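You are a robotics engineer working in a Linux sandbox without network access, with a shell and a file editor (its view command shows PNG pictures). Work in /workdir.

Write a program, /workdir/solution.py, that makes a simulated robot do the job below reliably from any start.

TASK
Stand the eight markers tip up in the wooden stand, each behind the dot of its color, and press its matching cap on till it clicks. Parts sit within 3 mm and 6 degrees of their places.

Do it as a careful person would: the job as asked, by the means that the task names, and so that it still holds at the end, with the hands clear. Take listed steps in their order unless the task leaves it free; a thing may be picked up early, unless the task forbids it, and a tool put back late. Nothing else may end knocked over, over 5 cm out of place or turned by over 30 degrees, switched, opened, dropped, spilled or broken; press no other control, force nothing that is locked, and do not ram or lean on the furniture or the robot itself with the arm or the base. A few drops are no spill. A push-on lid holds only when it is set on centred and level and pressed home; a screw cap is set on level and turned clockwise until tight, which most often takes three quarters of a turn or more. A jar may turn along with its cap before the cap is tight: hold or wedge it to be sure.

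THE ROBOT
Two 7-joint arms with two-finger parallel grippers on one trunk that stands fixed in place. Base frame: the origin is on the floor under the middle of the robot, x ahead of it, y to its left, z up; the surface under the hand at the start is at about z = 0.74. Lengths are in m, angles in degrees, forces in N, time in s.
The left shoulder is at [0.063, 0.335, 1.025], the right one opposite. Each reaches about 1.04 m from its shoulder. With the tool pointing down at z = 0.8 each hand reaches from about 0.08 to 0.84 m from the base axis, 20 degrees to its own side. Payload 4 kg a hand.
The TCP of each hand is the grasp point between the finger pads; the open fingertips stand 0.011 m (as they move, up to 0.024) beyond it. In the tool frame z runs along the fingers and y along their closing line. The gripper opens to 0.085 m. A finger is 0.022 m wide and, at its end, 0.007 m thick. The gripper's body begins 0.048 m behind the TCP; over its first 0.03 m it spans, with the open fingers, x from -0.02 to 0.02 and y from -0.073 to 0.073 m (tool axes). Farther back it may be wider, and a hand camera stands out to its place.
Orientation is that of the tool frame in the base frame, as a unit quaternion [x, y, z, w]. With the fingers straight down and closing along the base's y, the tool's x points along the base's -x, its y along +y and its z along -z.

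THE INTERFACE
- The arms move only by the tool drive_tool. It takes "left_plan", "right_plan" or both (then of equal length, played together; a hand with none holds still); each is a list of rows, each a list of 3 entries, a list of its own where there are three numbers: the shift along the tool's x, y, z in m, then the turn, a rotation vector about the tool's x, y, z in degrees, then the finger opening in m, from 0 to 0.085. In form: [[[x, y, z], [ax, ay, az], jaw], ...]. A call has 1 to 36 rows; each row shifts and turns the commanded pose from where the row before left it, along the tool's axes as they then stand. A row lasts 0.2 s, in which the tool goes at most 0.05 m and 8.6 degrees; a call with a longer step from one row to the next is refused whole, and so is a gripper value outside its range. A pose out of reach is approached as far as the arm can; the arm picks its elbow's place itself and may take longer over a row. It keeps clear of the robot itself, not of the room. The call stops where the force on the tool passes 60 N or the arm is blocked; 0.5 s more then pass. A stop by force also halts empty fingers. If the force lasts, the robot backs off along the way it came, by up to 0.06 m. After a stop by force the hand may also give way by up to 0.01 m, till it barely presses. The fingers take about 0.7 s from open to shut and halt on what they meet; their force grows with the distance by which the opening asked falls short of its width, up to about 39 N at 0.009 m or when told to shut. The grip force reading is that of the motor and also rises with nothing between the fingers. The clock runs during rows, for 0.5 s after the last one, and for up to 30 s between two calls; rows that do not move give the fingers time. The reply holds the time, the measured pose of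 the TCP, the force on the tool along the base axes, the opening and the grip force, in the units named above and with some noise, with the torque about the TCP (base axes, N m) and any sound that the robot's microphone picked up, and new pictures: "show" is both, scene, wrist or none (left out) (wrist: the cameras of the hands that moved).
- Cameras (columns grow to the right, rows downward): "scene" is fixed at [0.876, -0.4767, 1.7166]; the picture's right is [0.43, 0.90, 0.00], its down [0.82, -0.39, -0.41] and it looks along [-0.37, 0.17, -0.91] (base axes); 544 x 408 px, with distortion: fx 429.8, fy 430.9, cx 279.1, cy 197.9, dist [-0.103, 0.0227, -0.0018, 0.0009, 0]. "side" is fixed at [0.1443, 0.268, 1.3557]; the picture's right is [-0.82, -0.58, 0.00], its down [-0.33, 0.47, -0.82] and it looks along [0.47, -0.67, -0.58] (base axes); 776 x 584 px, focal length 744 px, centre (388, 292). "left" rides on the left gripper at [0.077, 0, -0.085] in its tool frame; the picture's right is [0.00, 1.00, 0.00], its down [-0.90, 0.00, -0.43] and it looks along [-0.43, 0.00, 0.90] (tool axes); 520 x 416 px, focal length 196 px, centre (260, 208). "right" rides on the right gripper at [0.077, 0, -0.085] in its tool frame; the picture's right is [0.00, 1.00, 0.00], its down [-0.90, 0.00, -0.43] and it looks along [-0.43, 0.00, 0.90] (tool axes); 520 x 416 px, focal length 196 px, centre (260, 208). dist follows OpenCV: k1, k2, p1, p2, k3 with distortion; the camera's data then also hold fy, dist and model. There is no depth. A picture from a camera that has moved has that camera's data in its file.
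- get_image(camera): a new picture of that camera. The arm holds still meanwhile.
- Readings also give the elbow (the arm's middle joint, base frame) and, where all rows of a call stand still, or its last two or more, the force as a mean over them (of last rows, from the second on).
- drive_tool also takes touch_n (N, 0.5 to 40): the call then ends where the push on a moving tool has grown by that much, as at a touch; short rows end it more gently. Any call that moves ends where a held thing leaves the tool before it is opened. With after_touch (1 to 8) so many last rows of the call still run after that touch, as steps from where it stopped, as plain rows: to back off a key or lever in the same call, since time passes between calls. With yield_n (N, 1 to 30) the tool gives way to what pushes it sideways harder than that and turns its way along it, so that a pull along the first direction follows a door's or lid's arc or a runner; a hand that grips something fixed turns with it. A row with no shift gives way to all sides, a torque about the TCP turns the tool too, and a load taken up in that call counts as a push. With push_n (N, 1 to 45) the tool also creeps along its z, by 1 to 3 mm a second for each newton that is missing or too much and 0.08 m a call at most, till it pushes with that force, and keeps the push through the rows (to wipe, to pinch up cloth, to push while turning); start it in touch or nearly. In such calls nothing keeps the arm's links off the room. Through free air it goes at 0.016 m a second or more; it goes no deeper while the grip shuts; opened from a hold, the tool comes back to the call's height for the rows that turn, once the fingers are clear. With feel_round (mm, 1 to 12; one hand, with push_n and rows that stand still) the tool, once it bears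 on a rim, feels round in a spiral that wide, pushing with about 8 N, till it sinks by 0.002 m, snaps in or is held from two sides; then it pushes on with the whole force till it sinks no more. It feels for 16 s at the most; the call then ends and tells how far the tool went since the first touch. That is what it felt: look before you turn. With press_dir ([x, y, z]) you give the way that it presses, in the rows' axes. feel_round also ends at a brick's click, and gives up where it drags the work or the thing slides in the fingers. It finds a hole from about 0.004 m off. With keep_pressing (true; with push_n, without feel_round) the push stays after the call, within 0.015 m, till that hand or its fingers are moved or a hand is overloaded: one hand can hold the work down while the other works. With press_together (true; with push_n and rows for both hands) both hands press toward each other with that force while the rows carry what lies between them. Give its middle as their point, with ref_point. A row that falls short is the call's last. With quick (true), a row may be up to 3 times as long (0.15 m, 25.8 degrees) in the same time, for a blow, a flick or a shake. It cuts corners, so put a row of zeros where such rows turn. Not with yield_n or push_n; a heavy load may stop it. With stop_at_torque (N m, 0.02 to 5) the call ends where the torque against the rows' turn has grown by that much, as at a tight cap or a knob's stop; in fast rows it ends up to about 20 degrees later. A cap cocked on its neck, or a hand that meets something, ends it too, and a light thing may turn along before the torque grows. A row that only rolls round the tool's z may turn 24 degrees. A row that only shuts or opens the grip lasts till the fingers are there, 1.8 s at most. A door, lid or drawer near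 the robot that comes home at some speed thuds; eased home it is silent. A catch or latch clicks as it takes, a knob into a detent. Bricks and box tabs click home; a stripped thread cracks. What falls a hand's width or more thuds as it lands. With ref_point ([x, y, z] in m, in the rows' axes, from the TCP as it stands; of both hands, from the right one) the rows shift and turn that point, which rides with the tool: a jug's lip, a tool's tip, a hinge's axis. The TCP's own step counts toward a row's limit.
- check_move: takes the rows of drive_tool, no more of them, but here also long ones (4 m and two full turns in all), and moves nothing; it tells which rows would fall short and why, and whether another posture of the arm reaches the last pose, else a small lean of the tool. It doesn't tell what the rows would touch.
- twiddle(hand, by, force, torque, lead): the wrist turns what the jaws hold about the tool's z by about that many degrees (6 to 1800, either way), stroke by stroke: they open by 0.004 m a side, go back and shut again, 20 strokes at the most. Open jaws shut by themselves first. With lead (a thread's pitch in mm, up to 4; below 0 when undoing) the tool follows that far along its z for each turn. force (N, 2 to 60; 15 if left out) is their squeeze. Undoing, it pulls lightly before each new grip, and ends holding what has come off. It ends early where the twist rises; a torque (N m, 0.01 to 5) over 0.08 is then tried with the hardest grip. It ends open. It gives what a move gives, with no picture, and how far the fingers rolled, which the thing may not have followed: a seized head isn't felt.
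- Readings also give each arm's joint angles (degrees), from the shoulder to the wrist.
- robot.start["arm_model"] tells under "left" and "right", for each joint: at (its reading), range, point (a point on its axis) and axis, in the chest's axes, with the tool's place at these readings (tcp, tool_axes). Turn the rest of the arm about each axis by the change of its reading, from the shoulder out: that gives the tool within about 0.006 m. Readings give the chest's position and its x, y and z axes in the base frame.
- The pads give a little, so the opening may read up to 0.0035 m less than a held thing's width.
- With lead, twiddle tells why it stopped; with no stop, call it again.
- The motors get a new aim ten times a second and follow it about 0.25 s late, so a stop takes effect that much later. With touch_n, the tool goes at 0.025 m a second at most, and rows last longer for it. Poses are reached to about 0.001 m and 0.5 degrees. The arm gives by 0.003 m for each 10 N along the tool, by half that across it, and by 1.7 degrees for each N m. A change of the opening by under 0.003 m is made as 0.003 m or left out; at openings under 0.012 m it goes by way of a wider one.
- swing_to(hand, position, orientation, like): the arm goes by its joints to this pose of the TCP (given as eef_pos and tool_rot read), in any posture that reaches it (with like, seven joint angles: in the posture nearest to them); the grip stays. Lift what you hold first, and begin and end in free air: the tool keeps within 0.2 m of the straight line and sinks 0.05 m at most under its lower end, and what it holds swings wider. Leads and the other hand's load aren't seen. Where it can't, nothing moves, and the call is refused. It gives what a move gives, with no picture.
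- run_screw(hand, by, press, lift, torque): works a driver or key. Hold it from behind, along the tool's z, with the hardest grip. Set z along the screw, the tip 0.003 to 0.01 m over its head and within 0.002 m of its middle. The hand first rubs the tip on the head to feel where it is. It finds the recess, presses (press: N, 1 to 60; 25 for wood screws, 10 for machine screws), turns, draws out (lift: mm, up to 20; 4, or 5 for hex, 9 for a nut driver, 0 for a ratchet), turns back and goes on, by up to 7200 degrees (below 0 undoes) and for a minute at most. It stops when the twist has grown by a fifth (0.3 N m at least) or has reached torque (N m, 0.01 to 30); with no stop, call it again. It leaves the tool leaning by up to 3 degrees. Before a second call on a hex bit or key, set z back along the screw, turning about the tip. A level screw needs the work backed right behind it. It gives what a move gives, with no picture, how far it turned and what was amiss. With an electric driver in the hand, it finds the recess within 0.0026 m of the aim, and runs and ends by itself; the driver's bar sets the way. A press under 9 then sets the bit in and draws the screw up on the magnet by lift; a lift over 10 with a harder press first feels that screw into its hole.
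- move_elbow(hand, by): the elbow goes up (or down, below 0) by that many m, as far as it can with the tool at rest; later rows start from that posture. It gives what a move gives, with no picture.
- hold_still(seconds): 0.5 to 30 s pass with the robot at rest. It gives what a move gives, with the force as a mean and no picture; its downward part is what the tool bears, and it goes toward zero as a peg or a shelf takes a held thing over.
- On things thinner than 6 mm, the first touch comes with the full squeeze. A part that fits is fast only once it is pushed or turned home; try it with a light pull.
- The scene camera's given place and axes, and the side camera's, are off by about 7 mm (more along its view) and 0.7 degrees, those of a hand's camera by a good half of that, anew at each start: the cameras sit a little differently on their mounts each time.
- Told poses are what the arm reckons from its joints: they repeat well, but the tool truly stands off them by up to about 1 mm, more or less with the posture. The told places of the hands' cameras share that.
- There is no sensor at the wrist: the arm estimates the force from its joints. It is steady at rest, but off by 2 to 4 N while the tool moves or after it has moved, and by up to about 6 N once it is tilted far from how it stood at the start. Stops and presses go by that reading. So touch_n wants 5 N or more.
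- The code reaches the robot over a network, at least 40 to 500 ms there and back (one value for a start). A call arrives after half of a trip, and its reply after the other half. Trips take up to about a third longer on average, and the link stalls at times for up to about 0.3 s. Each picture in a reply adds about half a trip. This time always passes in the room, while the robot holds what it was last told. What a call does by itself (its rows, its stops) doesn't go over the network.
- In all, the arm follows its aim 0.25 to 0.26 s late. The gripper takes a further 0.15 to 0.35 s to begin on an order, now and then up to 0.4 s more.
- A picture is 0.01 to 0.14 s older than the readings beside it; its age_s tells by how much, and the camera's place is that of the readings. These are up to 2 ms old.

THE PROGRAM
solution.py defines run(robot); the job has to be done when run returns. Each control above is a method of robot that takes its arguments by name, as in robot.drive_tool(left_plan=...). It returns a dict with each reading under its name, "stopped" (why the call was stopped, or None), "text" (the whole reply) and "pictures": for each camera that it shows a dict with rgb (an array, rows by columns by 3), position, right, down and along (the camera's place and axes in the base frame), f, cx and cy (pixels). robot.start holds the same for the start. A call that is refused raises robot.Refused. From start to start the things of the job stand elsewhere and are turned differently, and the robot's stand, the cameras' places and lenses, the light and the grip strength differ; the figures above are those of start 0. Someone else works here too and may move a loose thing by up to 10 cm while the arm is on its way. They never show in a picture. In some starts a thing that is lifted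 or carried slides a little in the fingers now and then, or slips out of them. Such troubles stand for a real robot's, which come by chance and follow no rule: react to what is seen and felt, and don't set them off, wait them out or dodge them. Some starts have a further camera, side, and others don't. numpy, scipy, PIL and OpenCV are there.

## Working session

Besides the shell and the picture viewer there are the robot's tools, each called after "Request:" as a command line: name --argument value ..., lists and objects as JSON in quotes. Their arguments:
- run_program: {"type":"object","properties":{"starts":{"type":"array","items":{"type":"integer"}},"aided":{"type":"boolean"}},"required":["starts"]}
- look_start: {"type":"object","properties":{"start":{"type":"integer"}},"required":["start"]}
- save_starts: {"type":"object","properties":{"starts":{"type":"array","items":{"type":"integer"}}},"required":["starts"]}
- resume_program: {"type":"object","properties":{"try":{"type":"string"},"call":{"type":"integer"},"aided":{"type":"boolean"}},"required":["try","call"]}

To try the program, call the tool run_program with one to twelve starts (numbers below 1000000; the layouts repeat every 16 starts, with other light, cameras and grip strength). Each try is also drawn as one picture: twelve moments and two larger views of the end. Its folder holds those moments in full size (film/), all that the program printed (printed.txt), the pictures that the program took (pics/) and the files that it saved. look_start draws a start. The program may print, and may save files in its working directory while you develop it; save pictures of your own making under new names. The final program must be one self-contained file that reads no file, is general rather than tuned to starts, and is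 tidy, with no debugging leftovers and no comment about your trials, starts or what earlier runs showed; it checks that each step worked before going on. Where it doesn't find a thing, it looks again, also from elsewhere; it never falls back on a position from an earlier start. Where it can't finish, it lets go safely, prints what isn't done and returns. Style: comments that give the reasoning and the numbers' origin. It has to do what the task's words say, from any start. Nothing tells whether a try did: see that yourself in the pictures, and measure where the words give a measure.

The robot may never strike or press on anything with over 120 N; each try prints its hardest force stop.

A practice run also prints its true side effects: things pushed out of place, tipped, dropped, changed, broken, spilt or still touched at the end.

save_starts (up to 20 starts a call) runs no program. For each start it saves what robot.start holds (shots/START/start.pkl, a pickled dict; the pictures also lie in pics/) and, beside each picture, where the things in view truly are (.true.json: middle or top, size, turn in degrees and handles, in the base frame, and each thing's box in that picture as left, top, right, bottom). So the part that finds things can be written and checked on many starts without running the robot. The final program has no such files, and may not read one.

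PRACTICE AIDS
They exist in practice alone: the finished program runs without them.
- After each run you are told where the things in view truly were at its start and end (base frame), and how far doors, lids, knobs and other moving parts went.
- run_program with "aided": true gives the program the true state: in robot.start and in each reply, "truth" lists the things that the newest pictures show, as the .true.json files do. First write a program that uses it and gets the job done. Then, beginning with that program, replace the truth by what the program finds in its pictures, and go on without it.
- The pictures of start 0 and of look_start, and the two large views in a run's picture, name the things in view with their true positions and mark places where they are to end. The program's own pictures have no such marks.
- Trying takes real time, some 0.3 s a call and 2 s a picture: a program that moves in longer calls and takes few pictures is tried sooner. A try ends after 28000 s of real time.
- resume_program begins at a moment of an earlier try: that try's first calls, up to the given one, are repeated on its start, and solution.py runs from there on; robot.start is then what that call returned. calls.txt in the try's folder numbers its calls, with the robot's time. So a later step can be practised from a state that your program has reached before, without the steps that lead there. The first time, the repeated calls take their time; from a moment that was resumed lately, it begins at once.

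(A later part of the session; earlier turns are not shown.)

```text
eg [0. 0. 0.] None [27.2, 52.0, 57.8, 84.8, -45.6, 68.7, -142.5] F [-1.1, -2.7, 1.0] w 0.0853 0.0 t 17.5
go right [ 0.5583 -0.4097  0.8442] err mm [-0.8  0.6 -0.4] deg [ 0.1  -0.26  0.02] None [-26.0, 36.9, 4.4, 110.3, -63.2, 41.6, -53.3] F [-0.5, -2.8, 0.8] w 0.0853 0.0 t 22.4
go right [ 0.56   -0.3685  0.8325] err mm [ 0.1 -1.2  0.5] deg [-0.32  0.    0.08] None [8.6, 40.2, 21.0, 92.8, -17.0, 50.2, -71.1] F [-2.7, -1.2, 2.2] w 0.0853 0.1 t 26.4
go right [ 0.5604 -0.369   0.8529] err mm [-0.3  0.   0. ] deg [-0.15 -0.06  0.23] None [1.3, 37.4, 9.2, 91.5, -6.9, 51.5, -34.5] F [-1.3, -2.2, -0.2] w 0.0853 0.0 t 30.0
go right [ 0.5121 -0.408   0.8447] err mm [-0.1  1.  -0.3] deg [ 0.02  0.24 -0.23] None [-14.8, 29.6, -5.2, 110.9, 1.8, 30.0, 8.8] F [0.8, -1.9, 1.7] w 0.0853 0.1 t 32.1
go right [ 0.56   -0.343   0.8298] err mm [-0.1 -0.3  1.3] deg [ 0.17 -0.14  0.11] None [38.9, 49.4, 44.5, 92.6, -9.7, 50.4, -89.1] F [0.1, -1.3, 3.1] w 0.0853 0.1 t 36.9
go right [ 0.5995 -0.468   0.8325] err mm [ 0.1 -0.9  0.9] deg [-0.23  0.   -0.11] None [11.9, 53.3, 51.4, 80.9, -43.0, 66.4, -134.7] F [-0.9, -1.1, 0.9] w 0.0853 0.0 t 41.9
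go right [ 0.678 -0.755  0.82 ] err mm [-3.5 10.1 -0.8] deg [ 0.01  0.02 -0.23] None [-34.0, 80.7, 45.2, 1.7, -46.7, 95.6, -145.1] F [-0.7, -2.4, 2.4] w 0.0344 0.2 t 46.5
go right [ 0.678 -0.614  0.82 ] err mm [-0.1 -1.  -0. ] deg [-0.01 -0.09  0.23] None [-10.7, 64.9, 44.5, 49.0, -42.7, 75.7, -135.8] F [-2.1, -2.6, 0.3] w 0.0344 0.1 t 51.0
go right [ 0.728 -0.484  0.835] err mm [-0.6 -0.8  0.5] deg [-0.25  0.25 -0.1 ] None [7.1, 59.7, 48.5, 63.4, -47.7, 62.5, -153.4] F [-0.5, -1.8, 1.2] w 0.0344 0.0 t 55.0
go right [ 0.709 -0.367  0.835] err mm [ 0.2 -1.  -0.3] deg [-0.13 -0.28 -0.4 ] None [18.9, 55.0, 46.3, 74.1, -46.5, 56.3, -150.1] F [-2.1, -1.1, 2.3] w 0.0344 0.2 t 58.8
go right [ 0.67  -0.303  0.835] err mm [-0.5 -0.8 -0.2] deg [-0.22 -0.07  0.19] None [26.7, 50.4, 45.0, 83.8, -45.6, 51.3, -146.5] F [-0.5, -1.1, 0.7] w 0.0344 0.0 t 62.4
go right [ 0.678 -0.205  0.83 ] err mm [-0.2  0.6  0.4] deg [-0.22  0.36 -0.24] None [31.9, 58.6, 47.0, 65.0, -41.4, 69.4, -167.8] F [-1.8, -3.9, 0.0] w 0.0344 0.1 t 65.5
go right [ 0.678 -0.064  0.83 ] err mm [ 0.1 -1.2 -0.5] deg [ 0.    0.25 -0.11] None [46.1, 74.1, 79.5, 51.5, -71.4, 89.2, -175.8] F [0.4, -2.6, 1.6] w 0.0344 0.1 t 69.8
go right [ 0.4  -0.45  0.95] err mm [ 1.3 -1.7 -2.4] deg [ 0.08 -0.24  0.4 ] None [24.8, 19.5, 58.3, 111.6, -19.7, 59.1, -47.3] F [-1.5, 0.2, 0.5] w 0.0853 0.1 t 75.8

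start 10: the program ran to its end; ended at 85 s after 56 calls; force stops 0; side effects: none; picture: runs/004_start10/film.png
truly, at the start (base frame, m): marker stand middle [0.519, -0.375, 0.756], turned -75.0 degrees; red marker middle [0.593, -0.108, 0.76], turned -90.0 degrees; orange marker middle [0.593, -0.611, 0.76], turned -90.0 degrees; yellow marker middle [0.593, -0.014, 0.76], turned -90.0 degrees; green marker middle [0.593, -0.155, 0.76], turned -90.0 degrees; blue marker middle [0.593, -0.658, 0.76], turned -90.0 degrees; purple marker middle [0.593, -0.061, 0.76], turned -90.0 degrees; brown marker middle [0.593, -0.705, 0.76], turned -90.0 degrees; black marker middle [0.593, -0.564, 0.76], turned -90.0 degrees; red marker cap middle [0.622, -0.329, 0.759], turned -91.0 degrees; orange marker cap middle [0.727, -0.217, 0.759], turned -89.0 degrees; yellow marker cap middle [0.72, -0.393, 0.749], turned 172.0 degrees; green marker cap middle [0.64, -0.423, 0.759], turned -119.0 degrees; blue marker cap middle [0.7, -0.169, 0.749], turned 143.0 degrees; purple marker cap middle [0.714, -0.447, 0.759], turned -110.0 degrees; brown marker cap middle [0.697, -0.282, 0.759], turned -105.0 degrees
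truly, at the end (base frame, m): marker stand middle [0.519, -0.375, 0.756], turned -75.0 degrees; red marker middle [0.593, -0.108, 0.76], turned -90.0 degrees; orange marker middle [0.593, -0.611, 0.76], turned -90.0 degrees; yellow marker middle [0.593, -0.014, 0.76], turned -90.0 degrees; green marker middle [0.593, -0.155, 0.76], turned -90.0 degrees; blue marker middle [0.593, -0.658, 0.76], turned -90.0 degrees; purple marker middle [0.593, -0.061, 0.76], turned -90.0 degrees; brown marker middle [0.593, -0.705, 0.76], turned -90.0 degrees; black marker middle [0.593, -0.564, 0.76], turned -90.0 degrees; red marker cap middle [0.622, -0.329, 0.759], turned -91.0 degrees; orange marker cap middle [0.727, -0.217, 0.759], turned -89.0 degrees; yellow marker cap middle [0.72, -0.393, 0.749], turned 172.0 degrees; green marker cap middle [0.64, -0.423, 0.759], turned -119.0 degrees; blue marker cap middle [0.7, -0.169, 0.749], turned 143.0 degrees; purple marker cap middle [0.714, -0.447, 0.759], turned -110.0 degrees; brown marker cap middle [0.697, -0.282, 0.759], turned -105.0 degrees
r mm [-0.   0.2  0.2] deg [0.1  0.02 0.03] None [-26.4, 33.1, 1.7, 119.7, -68.7, 37.2, -47.0] F [-0.5, -0.5, 0.8] w 0.0851 0.0 t 22.9
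go right [ 0.519  -0.3355  0.8325] err mm [ 0.1 -0.2  0.3] deg [-0.24 -0.24 -0.16] None [13.0, 35.8, 20.6, 101.9, -16.7, 45.1, -74.3] F [0.5, 0.8, 1.5] w 0.0851 0.0 t 27.4
go right [ 0.5191 -0.3353  0.8528] err mm [-0.2 -0.5 -1. ] deg [0.04 0.11 0.08] None [5.1, 33.2, 8.8, 100.2, -6.5, 47.2, -38.1] F [-0.1, 1.1, 0.1] w 0.0851 0.1 t 31.5
go right [ 0.4711 -0.375   0.8447] err mm [0.1 0.  0.2] deg [-0.14 -0.1   0.33] None [-11.6, 25.2, -5.5, 119.5, 2.8, 25.3, 4.6] F [-0.4, 0.9, 0.9] w 0.0851 0.0 t 33.7
go right [ 0.519  -0.31    0.8298] err mm [-0.5  0.3  0.4] deg [-0.24  0.13 -0.53] None [45.8, 47.4, 45.3, 98.5, -9.0, 49.5, -94.3] F [-0.3, 0.4, 1.6] w 0.0851 0.1 t 39.0
go right [ 0.5585 -0.435   0.8325] err mm [ 0.8 -0.2 -0.7] deg [ 0.23 -0.11 -0.11] None [17.7, 49.2, 52.6, 91.8, -43.5, 61.4, -132.9] F [-0.1, 1.1, 1.2] w 0.0851 0.1 t 44.6
go right [ 0.628 -0.705  0.82 ] err mm [-1.  -0.8 -0.1] deg [ 0.23  0.14 -0.11] None [-19.2, 65.8, 47.0, 48.1, -45.3, 77.5, -126.7] F [1.4, 0.3, 0.1] w 0.0337 0.1 t 49.3
go right [ 0.628 -0.564  0.82 ] err mm [-0.4  0.4  0.1] deg [-0.11  0.14 -0.12] None [-0.8, 58.0, 48.6, 70.5, -45.2, 67.5, -129.4] F [-0.9, 0.7, 0.4] w 0.0337 0.1 t 53.1
go right [ 0.64  -0.423  0.835] err mm [-0.5 -0.4 -0.1] deg [-0.45  0.29 -0.03] None [19.8, 50.7, 52.0, 88.9, -51.4, 52.5, -141.3] F [0.1, -0.4, 0.6] w 0.0337 0.0 t 56.7
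go right [ 0.72  -0.393  0.835] err mm [ 0.2 -0.6 -0.8] deg [0.32 0.38 0.01] None [16.9, 58.2, 50.5, 69.5, -50.2, 61.3, -149.6] F [-1.1, 0.3, 1.0] w 0.0337 0.0 t 60.2
go right [ 0.697 -0.282  0.835] err mm [-0.2  0.  -0.8] deg [-0.39  0.04  0.02] None [28.4, 54.8, 48.8, 76.6, -48.3, 56.6, -148.0] F [0.6, 0.7, 0.6] w 0.0337 0.0 t 63.8
go right [ 0.7   -0.169  0.835] err mm [-0.5  0.2 -0.1] deg [-0.29  0.04  0.16] None [36.3, 56.7, 47.9, 71.0, -47.5, 58.8, -150.4] F [-0.7, 0.7, 0.1] w 0.0337 0.1 t 67.3
go right [ 0.628 -0.155  0.83 ] err mm [0.9 0.4 0.3] deg [0.23 0.14 0.01] None [42.2, 56.2, 51.7, 75.2, -45.1, 66.4, -167.6] F [1.0, 1.2, 2.3] w 0.0337 0.0 t 70.8
go right [ 0.628 -0.014  0.83 ] err mm [-0.3 -1.5  0.8] deg [-0.24  0.02  0.22] None [56.1, 80.5, 96.7, 59.4, -85.0, 97.6, -175.5] F [2.1, 0.0, 0.7] w 0.0337 0.0 t 75.9
go right [ 0.4  -0.45  0.95] err mm [-2.   2.8 -2. ] deg [-0.    0.16 -0.4 ] None [31.1, 22.2, 67.4, 112.2, -23.5, 61.1, -43.8] F [-0.1, 0.8, -0.2] w 0.0847 0.0 t 82.4

start 11: the program ran to its end; ended at 82 s after 59 calls; force stops 0; side effects: none; picture: runs/004_start11/film.png
truly, at the start (base frame, m): marker stand middle [0.522, -0.376, 0.756], turned -100.0 degrees; red marker middle [0.593, -0.108, 0.76], turned -90.0 degrees; orange marker middle [0.593, -0.611, 0.76], turned -90.0 degrees; yellow marker middle [0.593, -0.014, 0.76], turned -90.0 degrees; green marker middle [0.593, -0.155, 0.76], turned -90.0 degrees; blue marker middle [0.593, -0.658, 0.76], turned -90.0 degrees; purple marker middle [0.593, -0.061, 0.76], turned -90.0 degrees; brown marker middle [0.593, -0.705, 0.76], turned -90.0 degrees; black marker middle [0.593, -0.564, 0.76], turned -90.0 degrees; red marker cap middle [0.683, -0.437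, 0.759], turned -81.0 degrees; orange marker cap middle [0.666, -0.207, 0.749], turned 111.0 degrees; yellow marker cap middle [0.611, -0.384, 0.749], turned -107.0 degrees; green marker cap middle [0.619, -0.463, 0.759], turned -83.0 degrees; blue marker cap middle [0.681, -0.143, 0.749], turned -26.0 degrees; purple marker cap middle [0.66, -0.528, 0.759], turned -64.0 degrees; brown marker cap middle [0.642, -0.295, 0.749], turned 34.0 degrees
truly, at the end (base frame, m): marker stand middle [0.522, -0.376, 0.756], turned -100.0 degrees; red marker middle [0.593, -0.108, 0.76], turned -90.0 degrees; orange marker middle [0.593, -0.611, 0.76], turned -90.0 degrees; yellow marker middle [0.593, -0.014, 0.76], turned -90.0 degrees; green marker middle [0.593, -0.155, 0.76], turned -90.0 degrees; blue marker middle [0.593, -0.658, 0.76], turned -90.0 degrees; purple marker middle [0.593, -0.061, 0.76], turned -90.0 degrees; brown marker middle [0.593, -0.705, 0.76], turned -90.0 degrees; black marker middle [0.593, -0.564, 0.76], turned -90.0 degrees; red marker cap middle [0.683, -0.437, 0.759], turned -81.0 degrees; orange marker cap middle [0.666, -0.207, 0.749], turned 111.0 degrees; yellow marker cap middle [0.611, -0.384, 0.749], turned -107.0 degrees; green marker cap middle [0.619, -0.463, 0.759], turned -83.0 degrees; blue marker cap middle [0.681, -0.143, 0.749], turned -26.0 degrees; purple marker cap middle [0.66, -0.528, 0.759], turned -64.0 degrees; brown marker cap middle [0.642, -0.295, 0.749], turned 34.0 degrees
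 0.2] deg [-0.08 -0.24 -0.32] None [13.0, 36.1, 21.0, 101.4, -17.2, 45.3, -73.9] F [-0.9, -0.3, 0.2] w 0.0851 0.1 t 25.0
go right [ 0.5225 -0.3374  0.8527] err mm [-0.3  0.2 -0.3] deg [ 0.36 -0.03  0.08] None [4.8, 33.4, 8.9, 99.7, -7.1, 47.4, -37.3] F [-1.1, 0.1, -0.2] w 0.0851 0.0 t 28.8
go right [ 0.4741 -0.376   0.8447] err mm [ 0.4  0.8 -0.2] deg [-0.13  0.13  0.22] None [-11.0, 25.6, -5.0, 118.7, 2.6, 25.9, 4.8] F [-0.3, 0.9, 0.1] w 0.0851 0.0 t 30.8
go right [ 0.522  -0.311   0.8298] err mm [-0.6  0.5 -0.1] deg [ 0.09 -0.25 -0.03] None [45.8, 47.5, 45.7, 98.7, -9.6, 48.9, -93.3] F [-1.5, -1.4, 0.4] w 0.0851 0.1 t 35.8
go right [ 0.5615 -0.436   0.8325] err mm [ 0.4 -0.5  0.5] deg [-0.34  0.   -0.23] None [18.2, 49.6, 53.3, 91.1, -43.5, 61.9, -133.3] F [-0.2, 1.0, 0.6] w 0.0851 0.1 t 40.7
go right [ 0.628 -0.705  0.82 ] err mm [ 0.7  0.8 -2. ] deg [0.57 0.25 0.24] None [-19.4, 66.3, 47.1, 47.3, -45.6, 78.1, -126.6] F [-0.2, 0.4, -0.2] w 0.0344 0.0 t 45.0
go right [ 0.628 -0.564  0.82 ] err mm [ 0.7 -1.6 -0.3] deg [ 0.01  0.14 -0.34] None [-1.0, 58.4, 49.2, 69.9, -45.8, 68.1, -129.3] F [0.5, 0.2, 0.3] w 0.0344 0.0 t 49.0
go right [ 0.619 -0.463  0.835] err mm [-0.2  0.   0. ] deg [ 0.08 -0.14 -0.07] None [16.0, 49.2, 51.8, 92.1, -52.3, 51.0, -139.4] F [-0.7, -0.2, -0.5] w 0.0344 0.0 t 53.9
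go right [ 0.611 -0.384  0.835] err mm [-0.1 -0.4 -0.7] deg [-0.28  0.07  0.13] None [25.0, 47.3, 51.8, 96.4, -52.0, 48.9, -137.7] F [-0.2, 0.7, -0.6] w 0.0344 0.0 t 56.9
go right [ 0.642 -0.295  0.835] err mm [-0.6  0.4  0.4] deg [-0.09  0.05  0.19] None [31.5, 49.3, 49.8, 90.1, -50.1, 50.9, -141.4] F [-0.5, 0.1, -0.3] w 0.0344 0.1 t 60.0
go right [ 0.666 -0.207  0.835] err mm [-0.6  0.2 -0.8] deg [-0.28 -0.26 -0.24] None [36.9, 52.3, 48.3, 82.2, -48.4, 53.4, -145.9] F [-0.9, 0.0, 0.8] w 0.0344 0.0 t 63.4
go right [ 0.681 -0.143  0.835] err mm [-0.9 -0.4  0.2] deg [0.11 0.05 0.33] None [39.2, 55.0, 46.8, 74.3, -47.1, 56.9, -148.8] F [0.5, -1.1, 0.4] w 0.0344 0.0 t 66.5
go right [ 0.628 -0.155  0.83 ] err mm [ 0.5  0.4 -0.1] deg [ 0.12 -0.09 -0.11] None [42.4, 56.0, 51.6, 75.6, -45.0, 65.9, -167.6] F [-0.7, 0.6, -0.1] w 0.0344 0.1 t 70.0
go right [ 0.628 -0.014  0.83 ] err mm [-0.6 -3.   0.2] deg [-0.34  0.14 -0.01] None [56.0, 81.8, 99.5, 59.6, -87.6, 99.4, -175.4] F [0.2, 0.3, 0.4] w 0.0344 0.2 t 73.9
go right [ 0.4  -0.45  0.95] err mm [1.5 0.  0.1] deg [-0.   -0.16  0.  ] None [32.9, 24.8, 72.1, 111.5, -26.6, 63.1, -39.7] F [-0.8, -0.1, 0.4] w 0.0848 0.1 t 79.8
```

```bash
cd /workdir; ls; ls runs; cat exp/base.py
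```

```text
exp
mont.py
pics
runs
shots
solution.py
start0
tools_truth.py
v
002_start0
003_start0
004_start0
004_start1
004_start10
004_start11
004_start2
004_start3
004_start4
004_start5
004_start6
004_start7
004_start8
004_start9
import numpy as np, pickle, time
from scipy.spatial.transform import Rotation as Rot
def pose(r,h):
    return np.array(r[h+'_eef_pos']), Rot.from_quat(r[h+'_tool_rot']).as_matrix()
def tool(yaw=0,lean=0,roll=0):
    # lean>0: the fingers point forward (along yaw); roll 0: camera on the robot's side
    return (Rot.from_euler('z',yaw,degrees=True)*Rot.from_euler('y',180-lean,degrees=True)*Rot.from_euler('z',roll,degrees=True)).as_matrix()
def rows(p0,R0,p1,R1,jaw,step=0.04,ang=8):
    rv=Rot.from_matrix(R0.T@R1).as_rotvec()
    n=max(1,int(np.ceil(max(np.linalg.norm(p1-p0)/step,np.degrees(np.linalg.norm(rv))/ang))))
    out=[];R=R0
    for i in range(n):
        out.append([(R.T@((p1-p0)/n)).tolist(),np.degrees(rv/n).tolist(),float(jaw)])
        R=R@Rot.from_rotvec(rv/n).as_matrix()
    return out
class B:
    def __init__(s,robot):
        s.robot=robot; s.r=robot.start; s.jaw={'left':0.085,'right':0.085}; s.log=[]
    def go(s,h,p,R,jaw=None,step=0.04,ang=8,**kw):
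        if jaw is not None: s.jaw[h]=jaw
        p=np.array(p,float)
        rr=rows(*pose(s.r,h),p,R,s.jaw[h],step,ang)
        for i in range(0,len(rr),36):
            s.r=s.robot.drive_tool(**{h+'_plan':rr[i:i+36]},**kw)
        q,Q=pose(s.r,h)
        print('go',h,np.round(p,4),'err mm',np.round((q-p)*1e3,1),'deg',np.round(np.degrees(Rot.from_matrix(Q@R.T).as_rotvec()),2),s.r['stopped'],s.r[h+'_joint angles'],'F',s.r[h+'_contact_force'],'w',s.r[h+'_gripper_width'],s.r[h+'_grasp_force'],'t',s.r['time_s'])
        return s.r
    def grip(s,h,jaw):
        s.jaw[h]=jaw
        s.r=s.robot.drive_tool(**{h+'_plan':[[[0,0,0],[0,0,0],jaw]]})
        print('grip',jaw,s.r[h+'_gripper_width'],s.r[h+'_grasp_force'],s.r['stopped'],s.r['time_s'])
    def shot(s,cam,tag):
        r=s.robot.get_image(camera=cam)
        s.log.append((tag,cam,r,s.r))
        pickle.dump(s.log,open('log.pkl','wb'))
        return r
```

```bash
cd /workdir; cat exp/edge.py; cat exp/cal.py; cat exp/dump.py; cat solution.py | tail -70; cat tools_truth.py
```

```text
import numpy as np,cv2
from scipy.spatial.transform import Rotation as Rot
from scipy.optimize import least_squares
from scipy.ndimage import map_coordinates
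class Cam:
    def __init__(s,pic,d=np.zeros(6)):
        R=np.stack([pic['right'],pic['down'],pic['along']],1); U,_,V=np.linalg.svd(R); R=U@V
        s.p=pic['position']+R@d[:3]; s.R=R@Rot.from_rotvec(d[3:]).as_matrix(); s.f=pic['f']; s.c=np.array([pic['cx'],pic['cy']])-0.5
        s.rgb=pic['rgb']
    def proj(s,X):
        q=(X-s.p)@s.R; return s.c+s.f*q[...,:2]/q[...,2:]
def samp(im,uv):
    return cv2.remap(im,uv[...,0].astype(np.float32),uv[...,1].astype(np.float32),cv2.INTER_CUBIC,borderMode=cv2.BORDER_REPLICATE)
def edges(im,uv,n,L):
    t=np.arange(-L,L+.01,.25)
    P=samp(im,uv[:,None]+t[None,:,None]*n[:,None])
    g=np.linalg.norm(P[:,4:]-P[:,:-4],axis=-1); tt=t[2:-2]
    k=np.clip(g.argmax(1),2,len(tt)-3); i=np.arange(len(k))
    a,b,c=g[i,k-2],g[i,k],g[i,k+2]
    o=np.clip(0.5*(a-c)/np.minimum(a-2*b+c,-1e-6),-1,1)*0.5
    return uv+(tt[k]+o)[:,None]*n,b
import pickle,sys; sys.path.insert(0,'exp')
from edge import *
log=pickle.load(open('runs/002_start0/log.pkl','rb'))
pics=[l[2]['pictures']['right'] for l in log if l[1]=='right' and l[0] in('stand','lean','caps')]
th=np.linspace(0,2*np.pi,24,endpoint=False)
def model(x):
    sx,sy,sz,yaw,pitch,hy,dy,rh,rd=x[6:15]
    u=np.array([np.cos(yaw),np.sin(yaw),0]); v=np.array([-u[1],u[0],0])
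    C=[];r=[]
    for off,rr in((hy,rh),(hy-dy,rd)):
        for i in range(8): C.append(np.array([sx,sy,sz])+u*(i-3.5)*pitch+v*off); r.append(rr)
    C=np.array(C);r=np.array(r)
    c=np.stack([np.cos(th),np.sin(th),0*th],1); T=np.stack([-np.sin(th),np.cos(th),0*th],1)
    return (C[:,None]+r[:,None,None]*c).reshape(-1,3),np.tile(T,(16,1))
x=np.r_[np.zeros(6),0.585,-0.375,0.772,np.radians(-88),0.036,0.012,0.026,0.0085,0.008]
for it,L in enumerate([9,7,5,3,2,2,2]):
    obs=[]
    X,T=model(x)
    for pic in pics:
        c=Cam(pic,x[:6]); uv=c.proj(X); t=c.proj(X+1e-4*T)-uv; t/=np.linalg.norm(t,axis=1)[:,None]; n=t[:,::-1]*[1,-1]
        ok=(uv[:,0]>10)&(uv[:,0]<510)&(uv[:,1]>10)&(uv[:,1]<232)&((X-c.p)@c.R[:,2]>0.03)
        e,g=edges(pic['rgb'].astype(np.float32),uv,n,L); ok&=g>15
        obs.append((pic,ok,e[ok],n[ok]))
    def res(x):
        X,_=model(x)
        return np.concatenate([((Cam(p,x[:6]).proj(X[ok])-e)*n).sum(1) for p,ok,e,n in obs]+[[(x[11]-0.012)*1e4],x[:3]/0.004,x[3:6]/0.007]+([(x[10:15]-[0.036,0.012,0.026,0.0085,0.008])*1e5] if it<2 else []))
    s=least_squares(res,x,loss='cauchy',f_scale=max(0.3,L/5),x_scale=1e-3); x=s.x
    print(L,np.round(x[:3]*1e3,2),np.round(np.degrees(x[3:6]),2),np.round(x[6:9],4),round(np.degrees(x[9]),2),np.round(x[10:]*1e3,2),np.median(abs(s.fun)))
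X,_=model(x)
for p,ok,e,n in obs:
    r=((Cam(p,x[:6]).proj(X[ok])-e)*n).sum(1); print(ok.sum(),np.median(abs(r)).round(3),np.linalg.lstsq(n,np.clip(r,-1,1),rcond=None)[0].round(2))
np.save('exp/cal0.npy',x)
# rectified views of the markers, the rack and the stand
outs=[]
def rect(pic,o,a,b,ra,rb,res=0.0002):
    c=Cam(pic,x[:6]); A,B=np.meshgrid(np.arange(*ra,res),np.arange(*rb,res))
    im=samp(pic['rgb'],c.proj(np.array(o)+A[...,None]*np.array(a)+B[...,None]*np.array(b))).copy()
    for v in np.arange(-0.2,0.2,0.01):
        k=int(round((v-ra[0])/res))
        if 0<=k<im.shape[1]: im[::4,k]=(255,0,255); cv2.putText(im,str(int(round(v*1000))),(k,10),0,0.35,(0,0,0))
        k=int(round((v-rb[0])/res))
        if 0<=k<im.shape[0]: im[k,::4]=(255,0,255)
    return im
P={l[0]+str(i):l[2]['pictures']['right'] for i,l in enumerate(log) if l[1]=='right'}; print(list(P))
a=rect(P['rackL3'],[0.593,-0.108,0.76],[1,0,0],[0,-1,0],(-.08,.08),(-.06,.06))
b=rect(P['caps5'],[0.667,-0.492,0.749],[np.cos(np.radians(52)),np.sin(np.radians(52)),0],[np.sin(np.radians(52)),-np.cos(np.radians(52)),0],(-.04,.04),(-.03,.03))
c=rect(P['caps5'],[0.719,-0.404,0.749],[np.cos(np.radians(-67)),np.sin(np.radians(-67)),0],[np.sin(np.radians(-67)),-np.cos(np.radians(-67)),0],(-.04,.04),(-.03,.03))
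d=rect(P['stand1'],[x[6],x[7],x[8]],[np.cos(x[9]),np.sin(x[9]),0],[np.sin(x[9]),-np.cos(x[9]),0],(0,.16),(-.04,.04))
w=min(a.shape[1],d.shape[1])
cv2.imwrite('v/a.png',np.vstack([a[:,:w],np.hstack([b,c])[:,:w],d[:,:w]])[...,::-1])
import pickle,sys,cv2,numpy as np
log=pickle.load(open(sys.argv[1]+'/log.pkl','rb'))
ims=[l[2]['pictures'][l[1]]['rgb'] for l in log if l[1]=='right']
tags=[l[0] for l in log if l[1]=='right']
sel=[int(a) for a in sys.argv[3:]] or range(len(ims))
ims=[cv2.putText(ims[i].copy(),f'{i} {tags[i]}',(5,15),0,0.5,(255,0,0)) for i in sel]
c=int(sys.argv[2])
while len(ims)%c: ims.append(ims[0]*0)
cv2.imwrite('v/a.png',np.vstack([np.hstack(ims[i:i+c]) for i in range(0,len(ims),c)])[...,::-1])
import numpy as np, pickle, time
from scipy.spatial.transform import Rotation as Rot
def pose(r,h):
    return np.array(r[h+'_eef_pos']), Rot.from_quat(r[h+'_tool_rot']).as_matrix()
def tool(yaw=0,lean=0,roll=0):
    # lean>0: the fingers point forward (along yaw); roll 0: camera on the robot's side
    return (Rot.from_euler('z',yaw,degrees=True)*Rot.from_euler('y',180-lean,degrees=True)*Rot.from_euler('z',roll,degrees=True)).as_matrix()
def rows(p0,R0,p1,R1,jaw,step=0.04,ang=8):
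    rv=Rot.from_matrix(R0.T@R1).as_rotvec()
    n=max(1,int(np.ceil(max(np.linalg.norm(p1-p0)/step,np.degrees(np.linalg.norm(rv))/ang))))
    out=[];R=R0
    for i in range(n):
        out.append([(R.T@((p1-p0)/n)).tolist(),np.degrees(rv/n).tolist(),float(jaw)])
        R=R@Rot.from_rotvec(rv/n).as_matrix()
    return out
class B:
    def __init__(s,robot):
        s.robot=robot; s.r=robot.start; s.jaw={'left':0.085,'right':0.085}; s.log=[]
    def go(s,h,p,R,jaw=None,step=0.04,ang=8,**kw):
        if jaw is not None: s.jaw[h]=jaw
        p=np.array(p,float)
        rr=rows(*pose(s.r,h),p,R,s.jaw[h],step,ang)
        for i in range(0,len(rr),36):
            s.r=s.robot.drive_tool(**{h+'_plan':rr[i:i+36]},**kw)
        q,Q=pose(s.r,h)
        print('go',h,np.round(p,4),'err mm',np.round((q-p)*1e3,1),'deg',np.round(np.degrees(Rot.from_matrix(Q@R.T).as_rotvec()),2),s.r['stopped'],s.r[h+'_joint angles'],'F',s.r[h+'_contact_force'],'w',s.r[h+'_gripper_width'],s.r[h+'_grasp_force'],'t',s.r['time_s'])
        return s.r
    def grip(s,h,jaw):
        s.jaw[h]=jaw
        s.r=s.robot.drive_tool(**{h+'_plan':[[[0,0,0],[0,0,0],jaw]]})
        print('grip',jaw,s.r[h+'_gripper_width'],s.r[h+'_grasp_force'],s.r['stopped'],s.r['time_s'])
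    def shot(s,cam,tag):
        r=s.robot.get_image(camera=cam)
        s.log.append((tag,cam,r,s.r))
        pickle.dump(s.log,open('log.pkl','wb'))
        return r
def run(robot):
    b=B(robot); h='right'
    T={t['name']:t for t in robot.start['truth']}
    def look(tag,p,R,jaw=None):
        b.go(h,p,R,jaw)
        b.r=robot.drive_tool(right_plan=[[[0,0,0],[0,0,0],b.jaw[h]]])
        b.shot(h,tag)
    def cam_at(c,R): return np.array(c)-R@np.array([0.077,0,-0.085])
    b.go('left',[0.33,0.33,1.10],tool())
    for y in (-0.6,-0.37,-0.15): look('over',[0.647,y,0.985],tool())
    S=np.array(T['marker stand']['centre'])+[0,0,0.016]
    for yaw,lean,d,dist in ((0,0,0.05,0.17),(45,35,0,0.15),(90,0,0.0,0.15),(180,-10,0,0.17),(90,-25,0.0,0.17),(0,0,-0.06,0.15)):
        R=tool(yaw,lean); ray=R@np.array([-0.25,0,0.97])
        if yaw==180: b.go(h,pose(b.r,h)[0]+[0,0,0.02],tool(135,0))
        look('cal',cam_at(S+[0,d,0]-dist*ray,R),R)
    for n in ('brown marker','black marker'):
        look('marker',np.array(T[n]['centre'])+[0.035,0,0.06],tool(0,3),0.034)
    k=0
    for n,t in sorted(T.items(),key=lambda a:a[1]['centre'][1]):
        if 'cap' not in n: continue
        c=np.array(t['centre']); az=np.degrees(np.arctan2(c[1]+0.335,c[0]-0.063))
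        if t['tilt']<45:
            k+=1
            if k%2: continue
        look('cap '+n,[c[0],c[1],0.835],tool(az,12))
    for n in ('green marker','yellow marker'):
        look('marker',np.array(T[n]['centre'])+[0.035,0,0.07],tool(0,3),0.034)
    look('free',[0.40,-0.45,0.95],tool(90,0),0.085)
import json,glob,pickle
def truth(s):
    T={}
    for f in glob.glob(f'shots/{s}/pics/*.true.json'):
        for t in json.load(open(f))['things']:
            T.setdefault(t['name'],t)
    return T
if __name__=='__main__':
  for s in range(16):
    d=pickle.load(open(f'shots/{s}/start.pkl','rb'))
    T=truth(s)
    print('==',s,list(d['pictures']),'L',d['left_eef_pos'],d['left_tool_rot'],'R',d['right_eef_pos'],d['right_tool_rot'],d['chest position'])
    for n,t in sorted(T.items(),key=lambda a:('cap' in a[0],'stand' not in a[0],a[1]['centre'][1])):
        print('   ',n.ljust(20),t['centre'],t['size'],t['yaw'],t['tilt'],t['foot_top_z'])
```

```bash
cd /workdir; python3 exp/dump.py runs/004_start0 3 0 1 2 3 4 5 6 7 8; cp v/a.png v/b.png; python3 exp/dump.py runs/004_start0 3 9 10 11 12 13 14 15 16 17; ls runs/004_start0; cut -c1-200 runs/004_start0/printed.txt | head -40
```

```text
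calls.txt
film
film.png
log.pkl
pics
printed.txt
solution.py
go left [0.33 0.33 1.1 ] err mm [-0.7 -0.5 -0.4] deg [-0.11  0.11 -0.11] None [31.2, -7.5, 27.0, 102.8, 3.4, 83.9, 175.4] F [-1.1, -1.1, -0.5] w 0.0853 0.0 t 3.4
go right [ 0.647 -0.6    0.985] err mm [-0.9  0.  -0.7] deg [0.11 0.23 0.  ] None [-12.3, 55.1, 45.9, 37.1, -36.3, 96.7, -141.7] F [-0.5, -1.5, -1.6] w 0.0853 0.1 t 5.5
go right [ 0.647 -0.37   0.985] err mm [ 0.  -0.5 -0.4] deg [-0.34  0.   -0.11] None [16.8, 46.4, 49.3, 58.8, -33.1, 87.2, -156.4] F [-1.0, -3.1, -1.1] w 0.0853 0.0 t 8.8
go right [ 0.647 -0.15   0.985] err mm [-0.3 -0.7  0.9] deg [ 0.    0.34 -0.11] None [37.4, 53.1, 60.5, 49.9, -44.2, 95.2, -175.6] F [0.7, -1.0, -0.2] w 0.0853 0.1 t 12.1
go right [ 0.6195 -0.325   0.8519] err mm [ 0.4 -0.6 -0.3] deg [-0.23  0.11 -0.  ] None [28.9, 54.7, 58.1, 79.0, -46.6, 71.8, -147.7] F [1.9, -1.8, -0.6] w 0.0853 0.1 t 15.4
go right [ 0.5833 -0.3767  0.8442] err mm [ 0.4 -0.1  0.1] deg [ 0.19 -0.1   0.3 ] None [-21.3, 37.8, 3.5, 108.1, -63.9, 39.5, -57.8] F [0.6, -2.2, -1.6] w 0.0853 0.1 t 19.3
go right [ 0.585  -0.3355  0.8325] err mm [ 0.7 -0.3  0. ] deg [-0.08  0.08 -0.32] None [11.8, 42.7, 21.0, 87.4, -17.5, 53.2, -75.6] F [-1.2, -1.2, 0.4] w 0.0853 0.1 t 23.1
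go right [ 0.5856 -0.3358  0.8526] err mm [-0.5  0.7  0.2] deg [ 0.21 -0.09  0.48] None [4.7, 40.0, 9.2, 86.3, -7.5, 54.2, -37.8] F [-1.3, -2.5, 0.6] w 0.0853 0.1 t 26.4
go right [ 0.5371 -0.375   0.8447] err mm [-0.   0.1  0.4] deg [-0.45  0.02 -0.15] None [-8.7, 31.2, -3.8, 107.3, 2.7, 31.6, 3.3] F [0.3, -1.1, -1.1] w 0.0853 0.0 t 28.5
go right [ 0.585  -0.31    0.8298] err mm [ 0.   0.2 -0. ] deg [ 0.09 -0.22  0.13] None [39.1, 52.1, 42.4, 85.0, -9.2, 55.7, -93.2] F [-0.6, -2.2, 0.0] w 0.0853 0.0 t 33.0
go right [ 0.6245 -0.435   0.8325] err mm [-0.3 -0.5 -0.2] deg [-0.11  0.   -0.46] None [13.8, 54.6, 49.7, 76.6, -42.1, 67.7, -141.0] F [-0.9, -2.6, 0.0] w 0.0853 0.0 t 37.5
go right [ 0.628 -0.705  0.82 ] err mm [ 1.2  1.5 -1. ] deg [0.11 0.25 0.12] None [-19.6, 65.6, 45.1, 47.7, -43.4, 77.0, -127.6] F [-0.3, -2.7, 0.2] w 0.0336 0.1 t 41.8
go right [ 0.628 -0.564  0.82 ] err mm [-0.4 -0.7 -0.8] deg [0.23 0.02 0.12] None [-1.6, 57.7, 47.3, 70.3, -44.3, 67.1, -129.4] F [-0.4, -1.1, -1.1] w 0.0336 0.1 t 46.1
go right [ 0.667 -0.492  0.835] err mm [ 0.3 -0.1 -0.5] deg [-0.12 -0.26  0.  ] None [10.4, 54.1, 50.3, 79.6, -50.4, 55.9, -145.5] F [-0.3, -1.2, -1.3] w 0.0336 0.0 t 49.7
go right [ 0.719 -0.404  0.835] err mm [ 0.6  0.5 -0.6] deg [-0.06  0.16  0.12] None [15.6, 57.5, 48.6, 69.6, -48.3, 60.0, -150.5] F [-0.5, -0.8, 0.6] w 0.0336 0.1 t 52.4
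go right [ 0.711 -0.346  0.835] err mm [ 0.  -1.  -0.2] deg [ 0.14 -0.06 -0.4 ] None [21.6, 56.1, 49.1, 73.3, -48.9, 58.4, -149.1] F [-0.3, -2.5, 0.1] w 0.0336 0.0 t 54.8
go right [ 0.683 -0.242  0.835] err mm [-1.2 -1.   0.3] deg [-0.25  0.13  0.32] None [31.8, 53.0, 47.0, 79.1, -47.0, 54.9, -147.1] F [-1.4, -1.2, 0.4] w 0.0336 0.1 t 57.5
go right [ 0.628 -0.155  0.83 ] err mm [-0.2  0.3 -0.6] deg [-0.35 -0.21  0.11] None [42.1, 55.6, 50.5, 75.7, -43.6, 65.2, -168.4] F [-0.4, -1.4, -0.5] w 0.0336 0.0 t 60.3
go right [ 0.628 -0.014  0.83 ] err mm [ 0.1 -2.7  0.1] deg [-0.11  0.14 -0.12] None [56.0, 80.7, 97.1, 59.6, -85.6, 97.9, -175.5] F [-2.2, -2.0, 0.2] w 0.0336 0.1 t 63.7
go right [ 0.4  -0.45  0.95] err mm [ 1.4 -1.   0.1] deg [ 0.16 -0.32  0.32] None [30.2, 22.4, 67.3, 111.5, -24.0, 61.6, -42.2] F [0.5, -0.9, 0.1] w 0.0853 0.1 t 68.5
```

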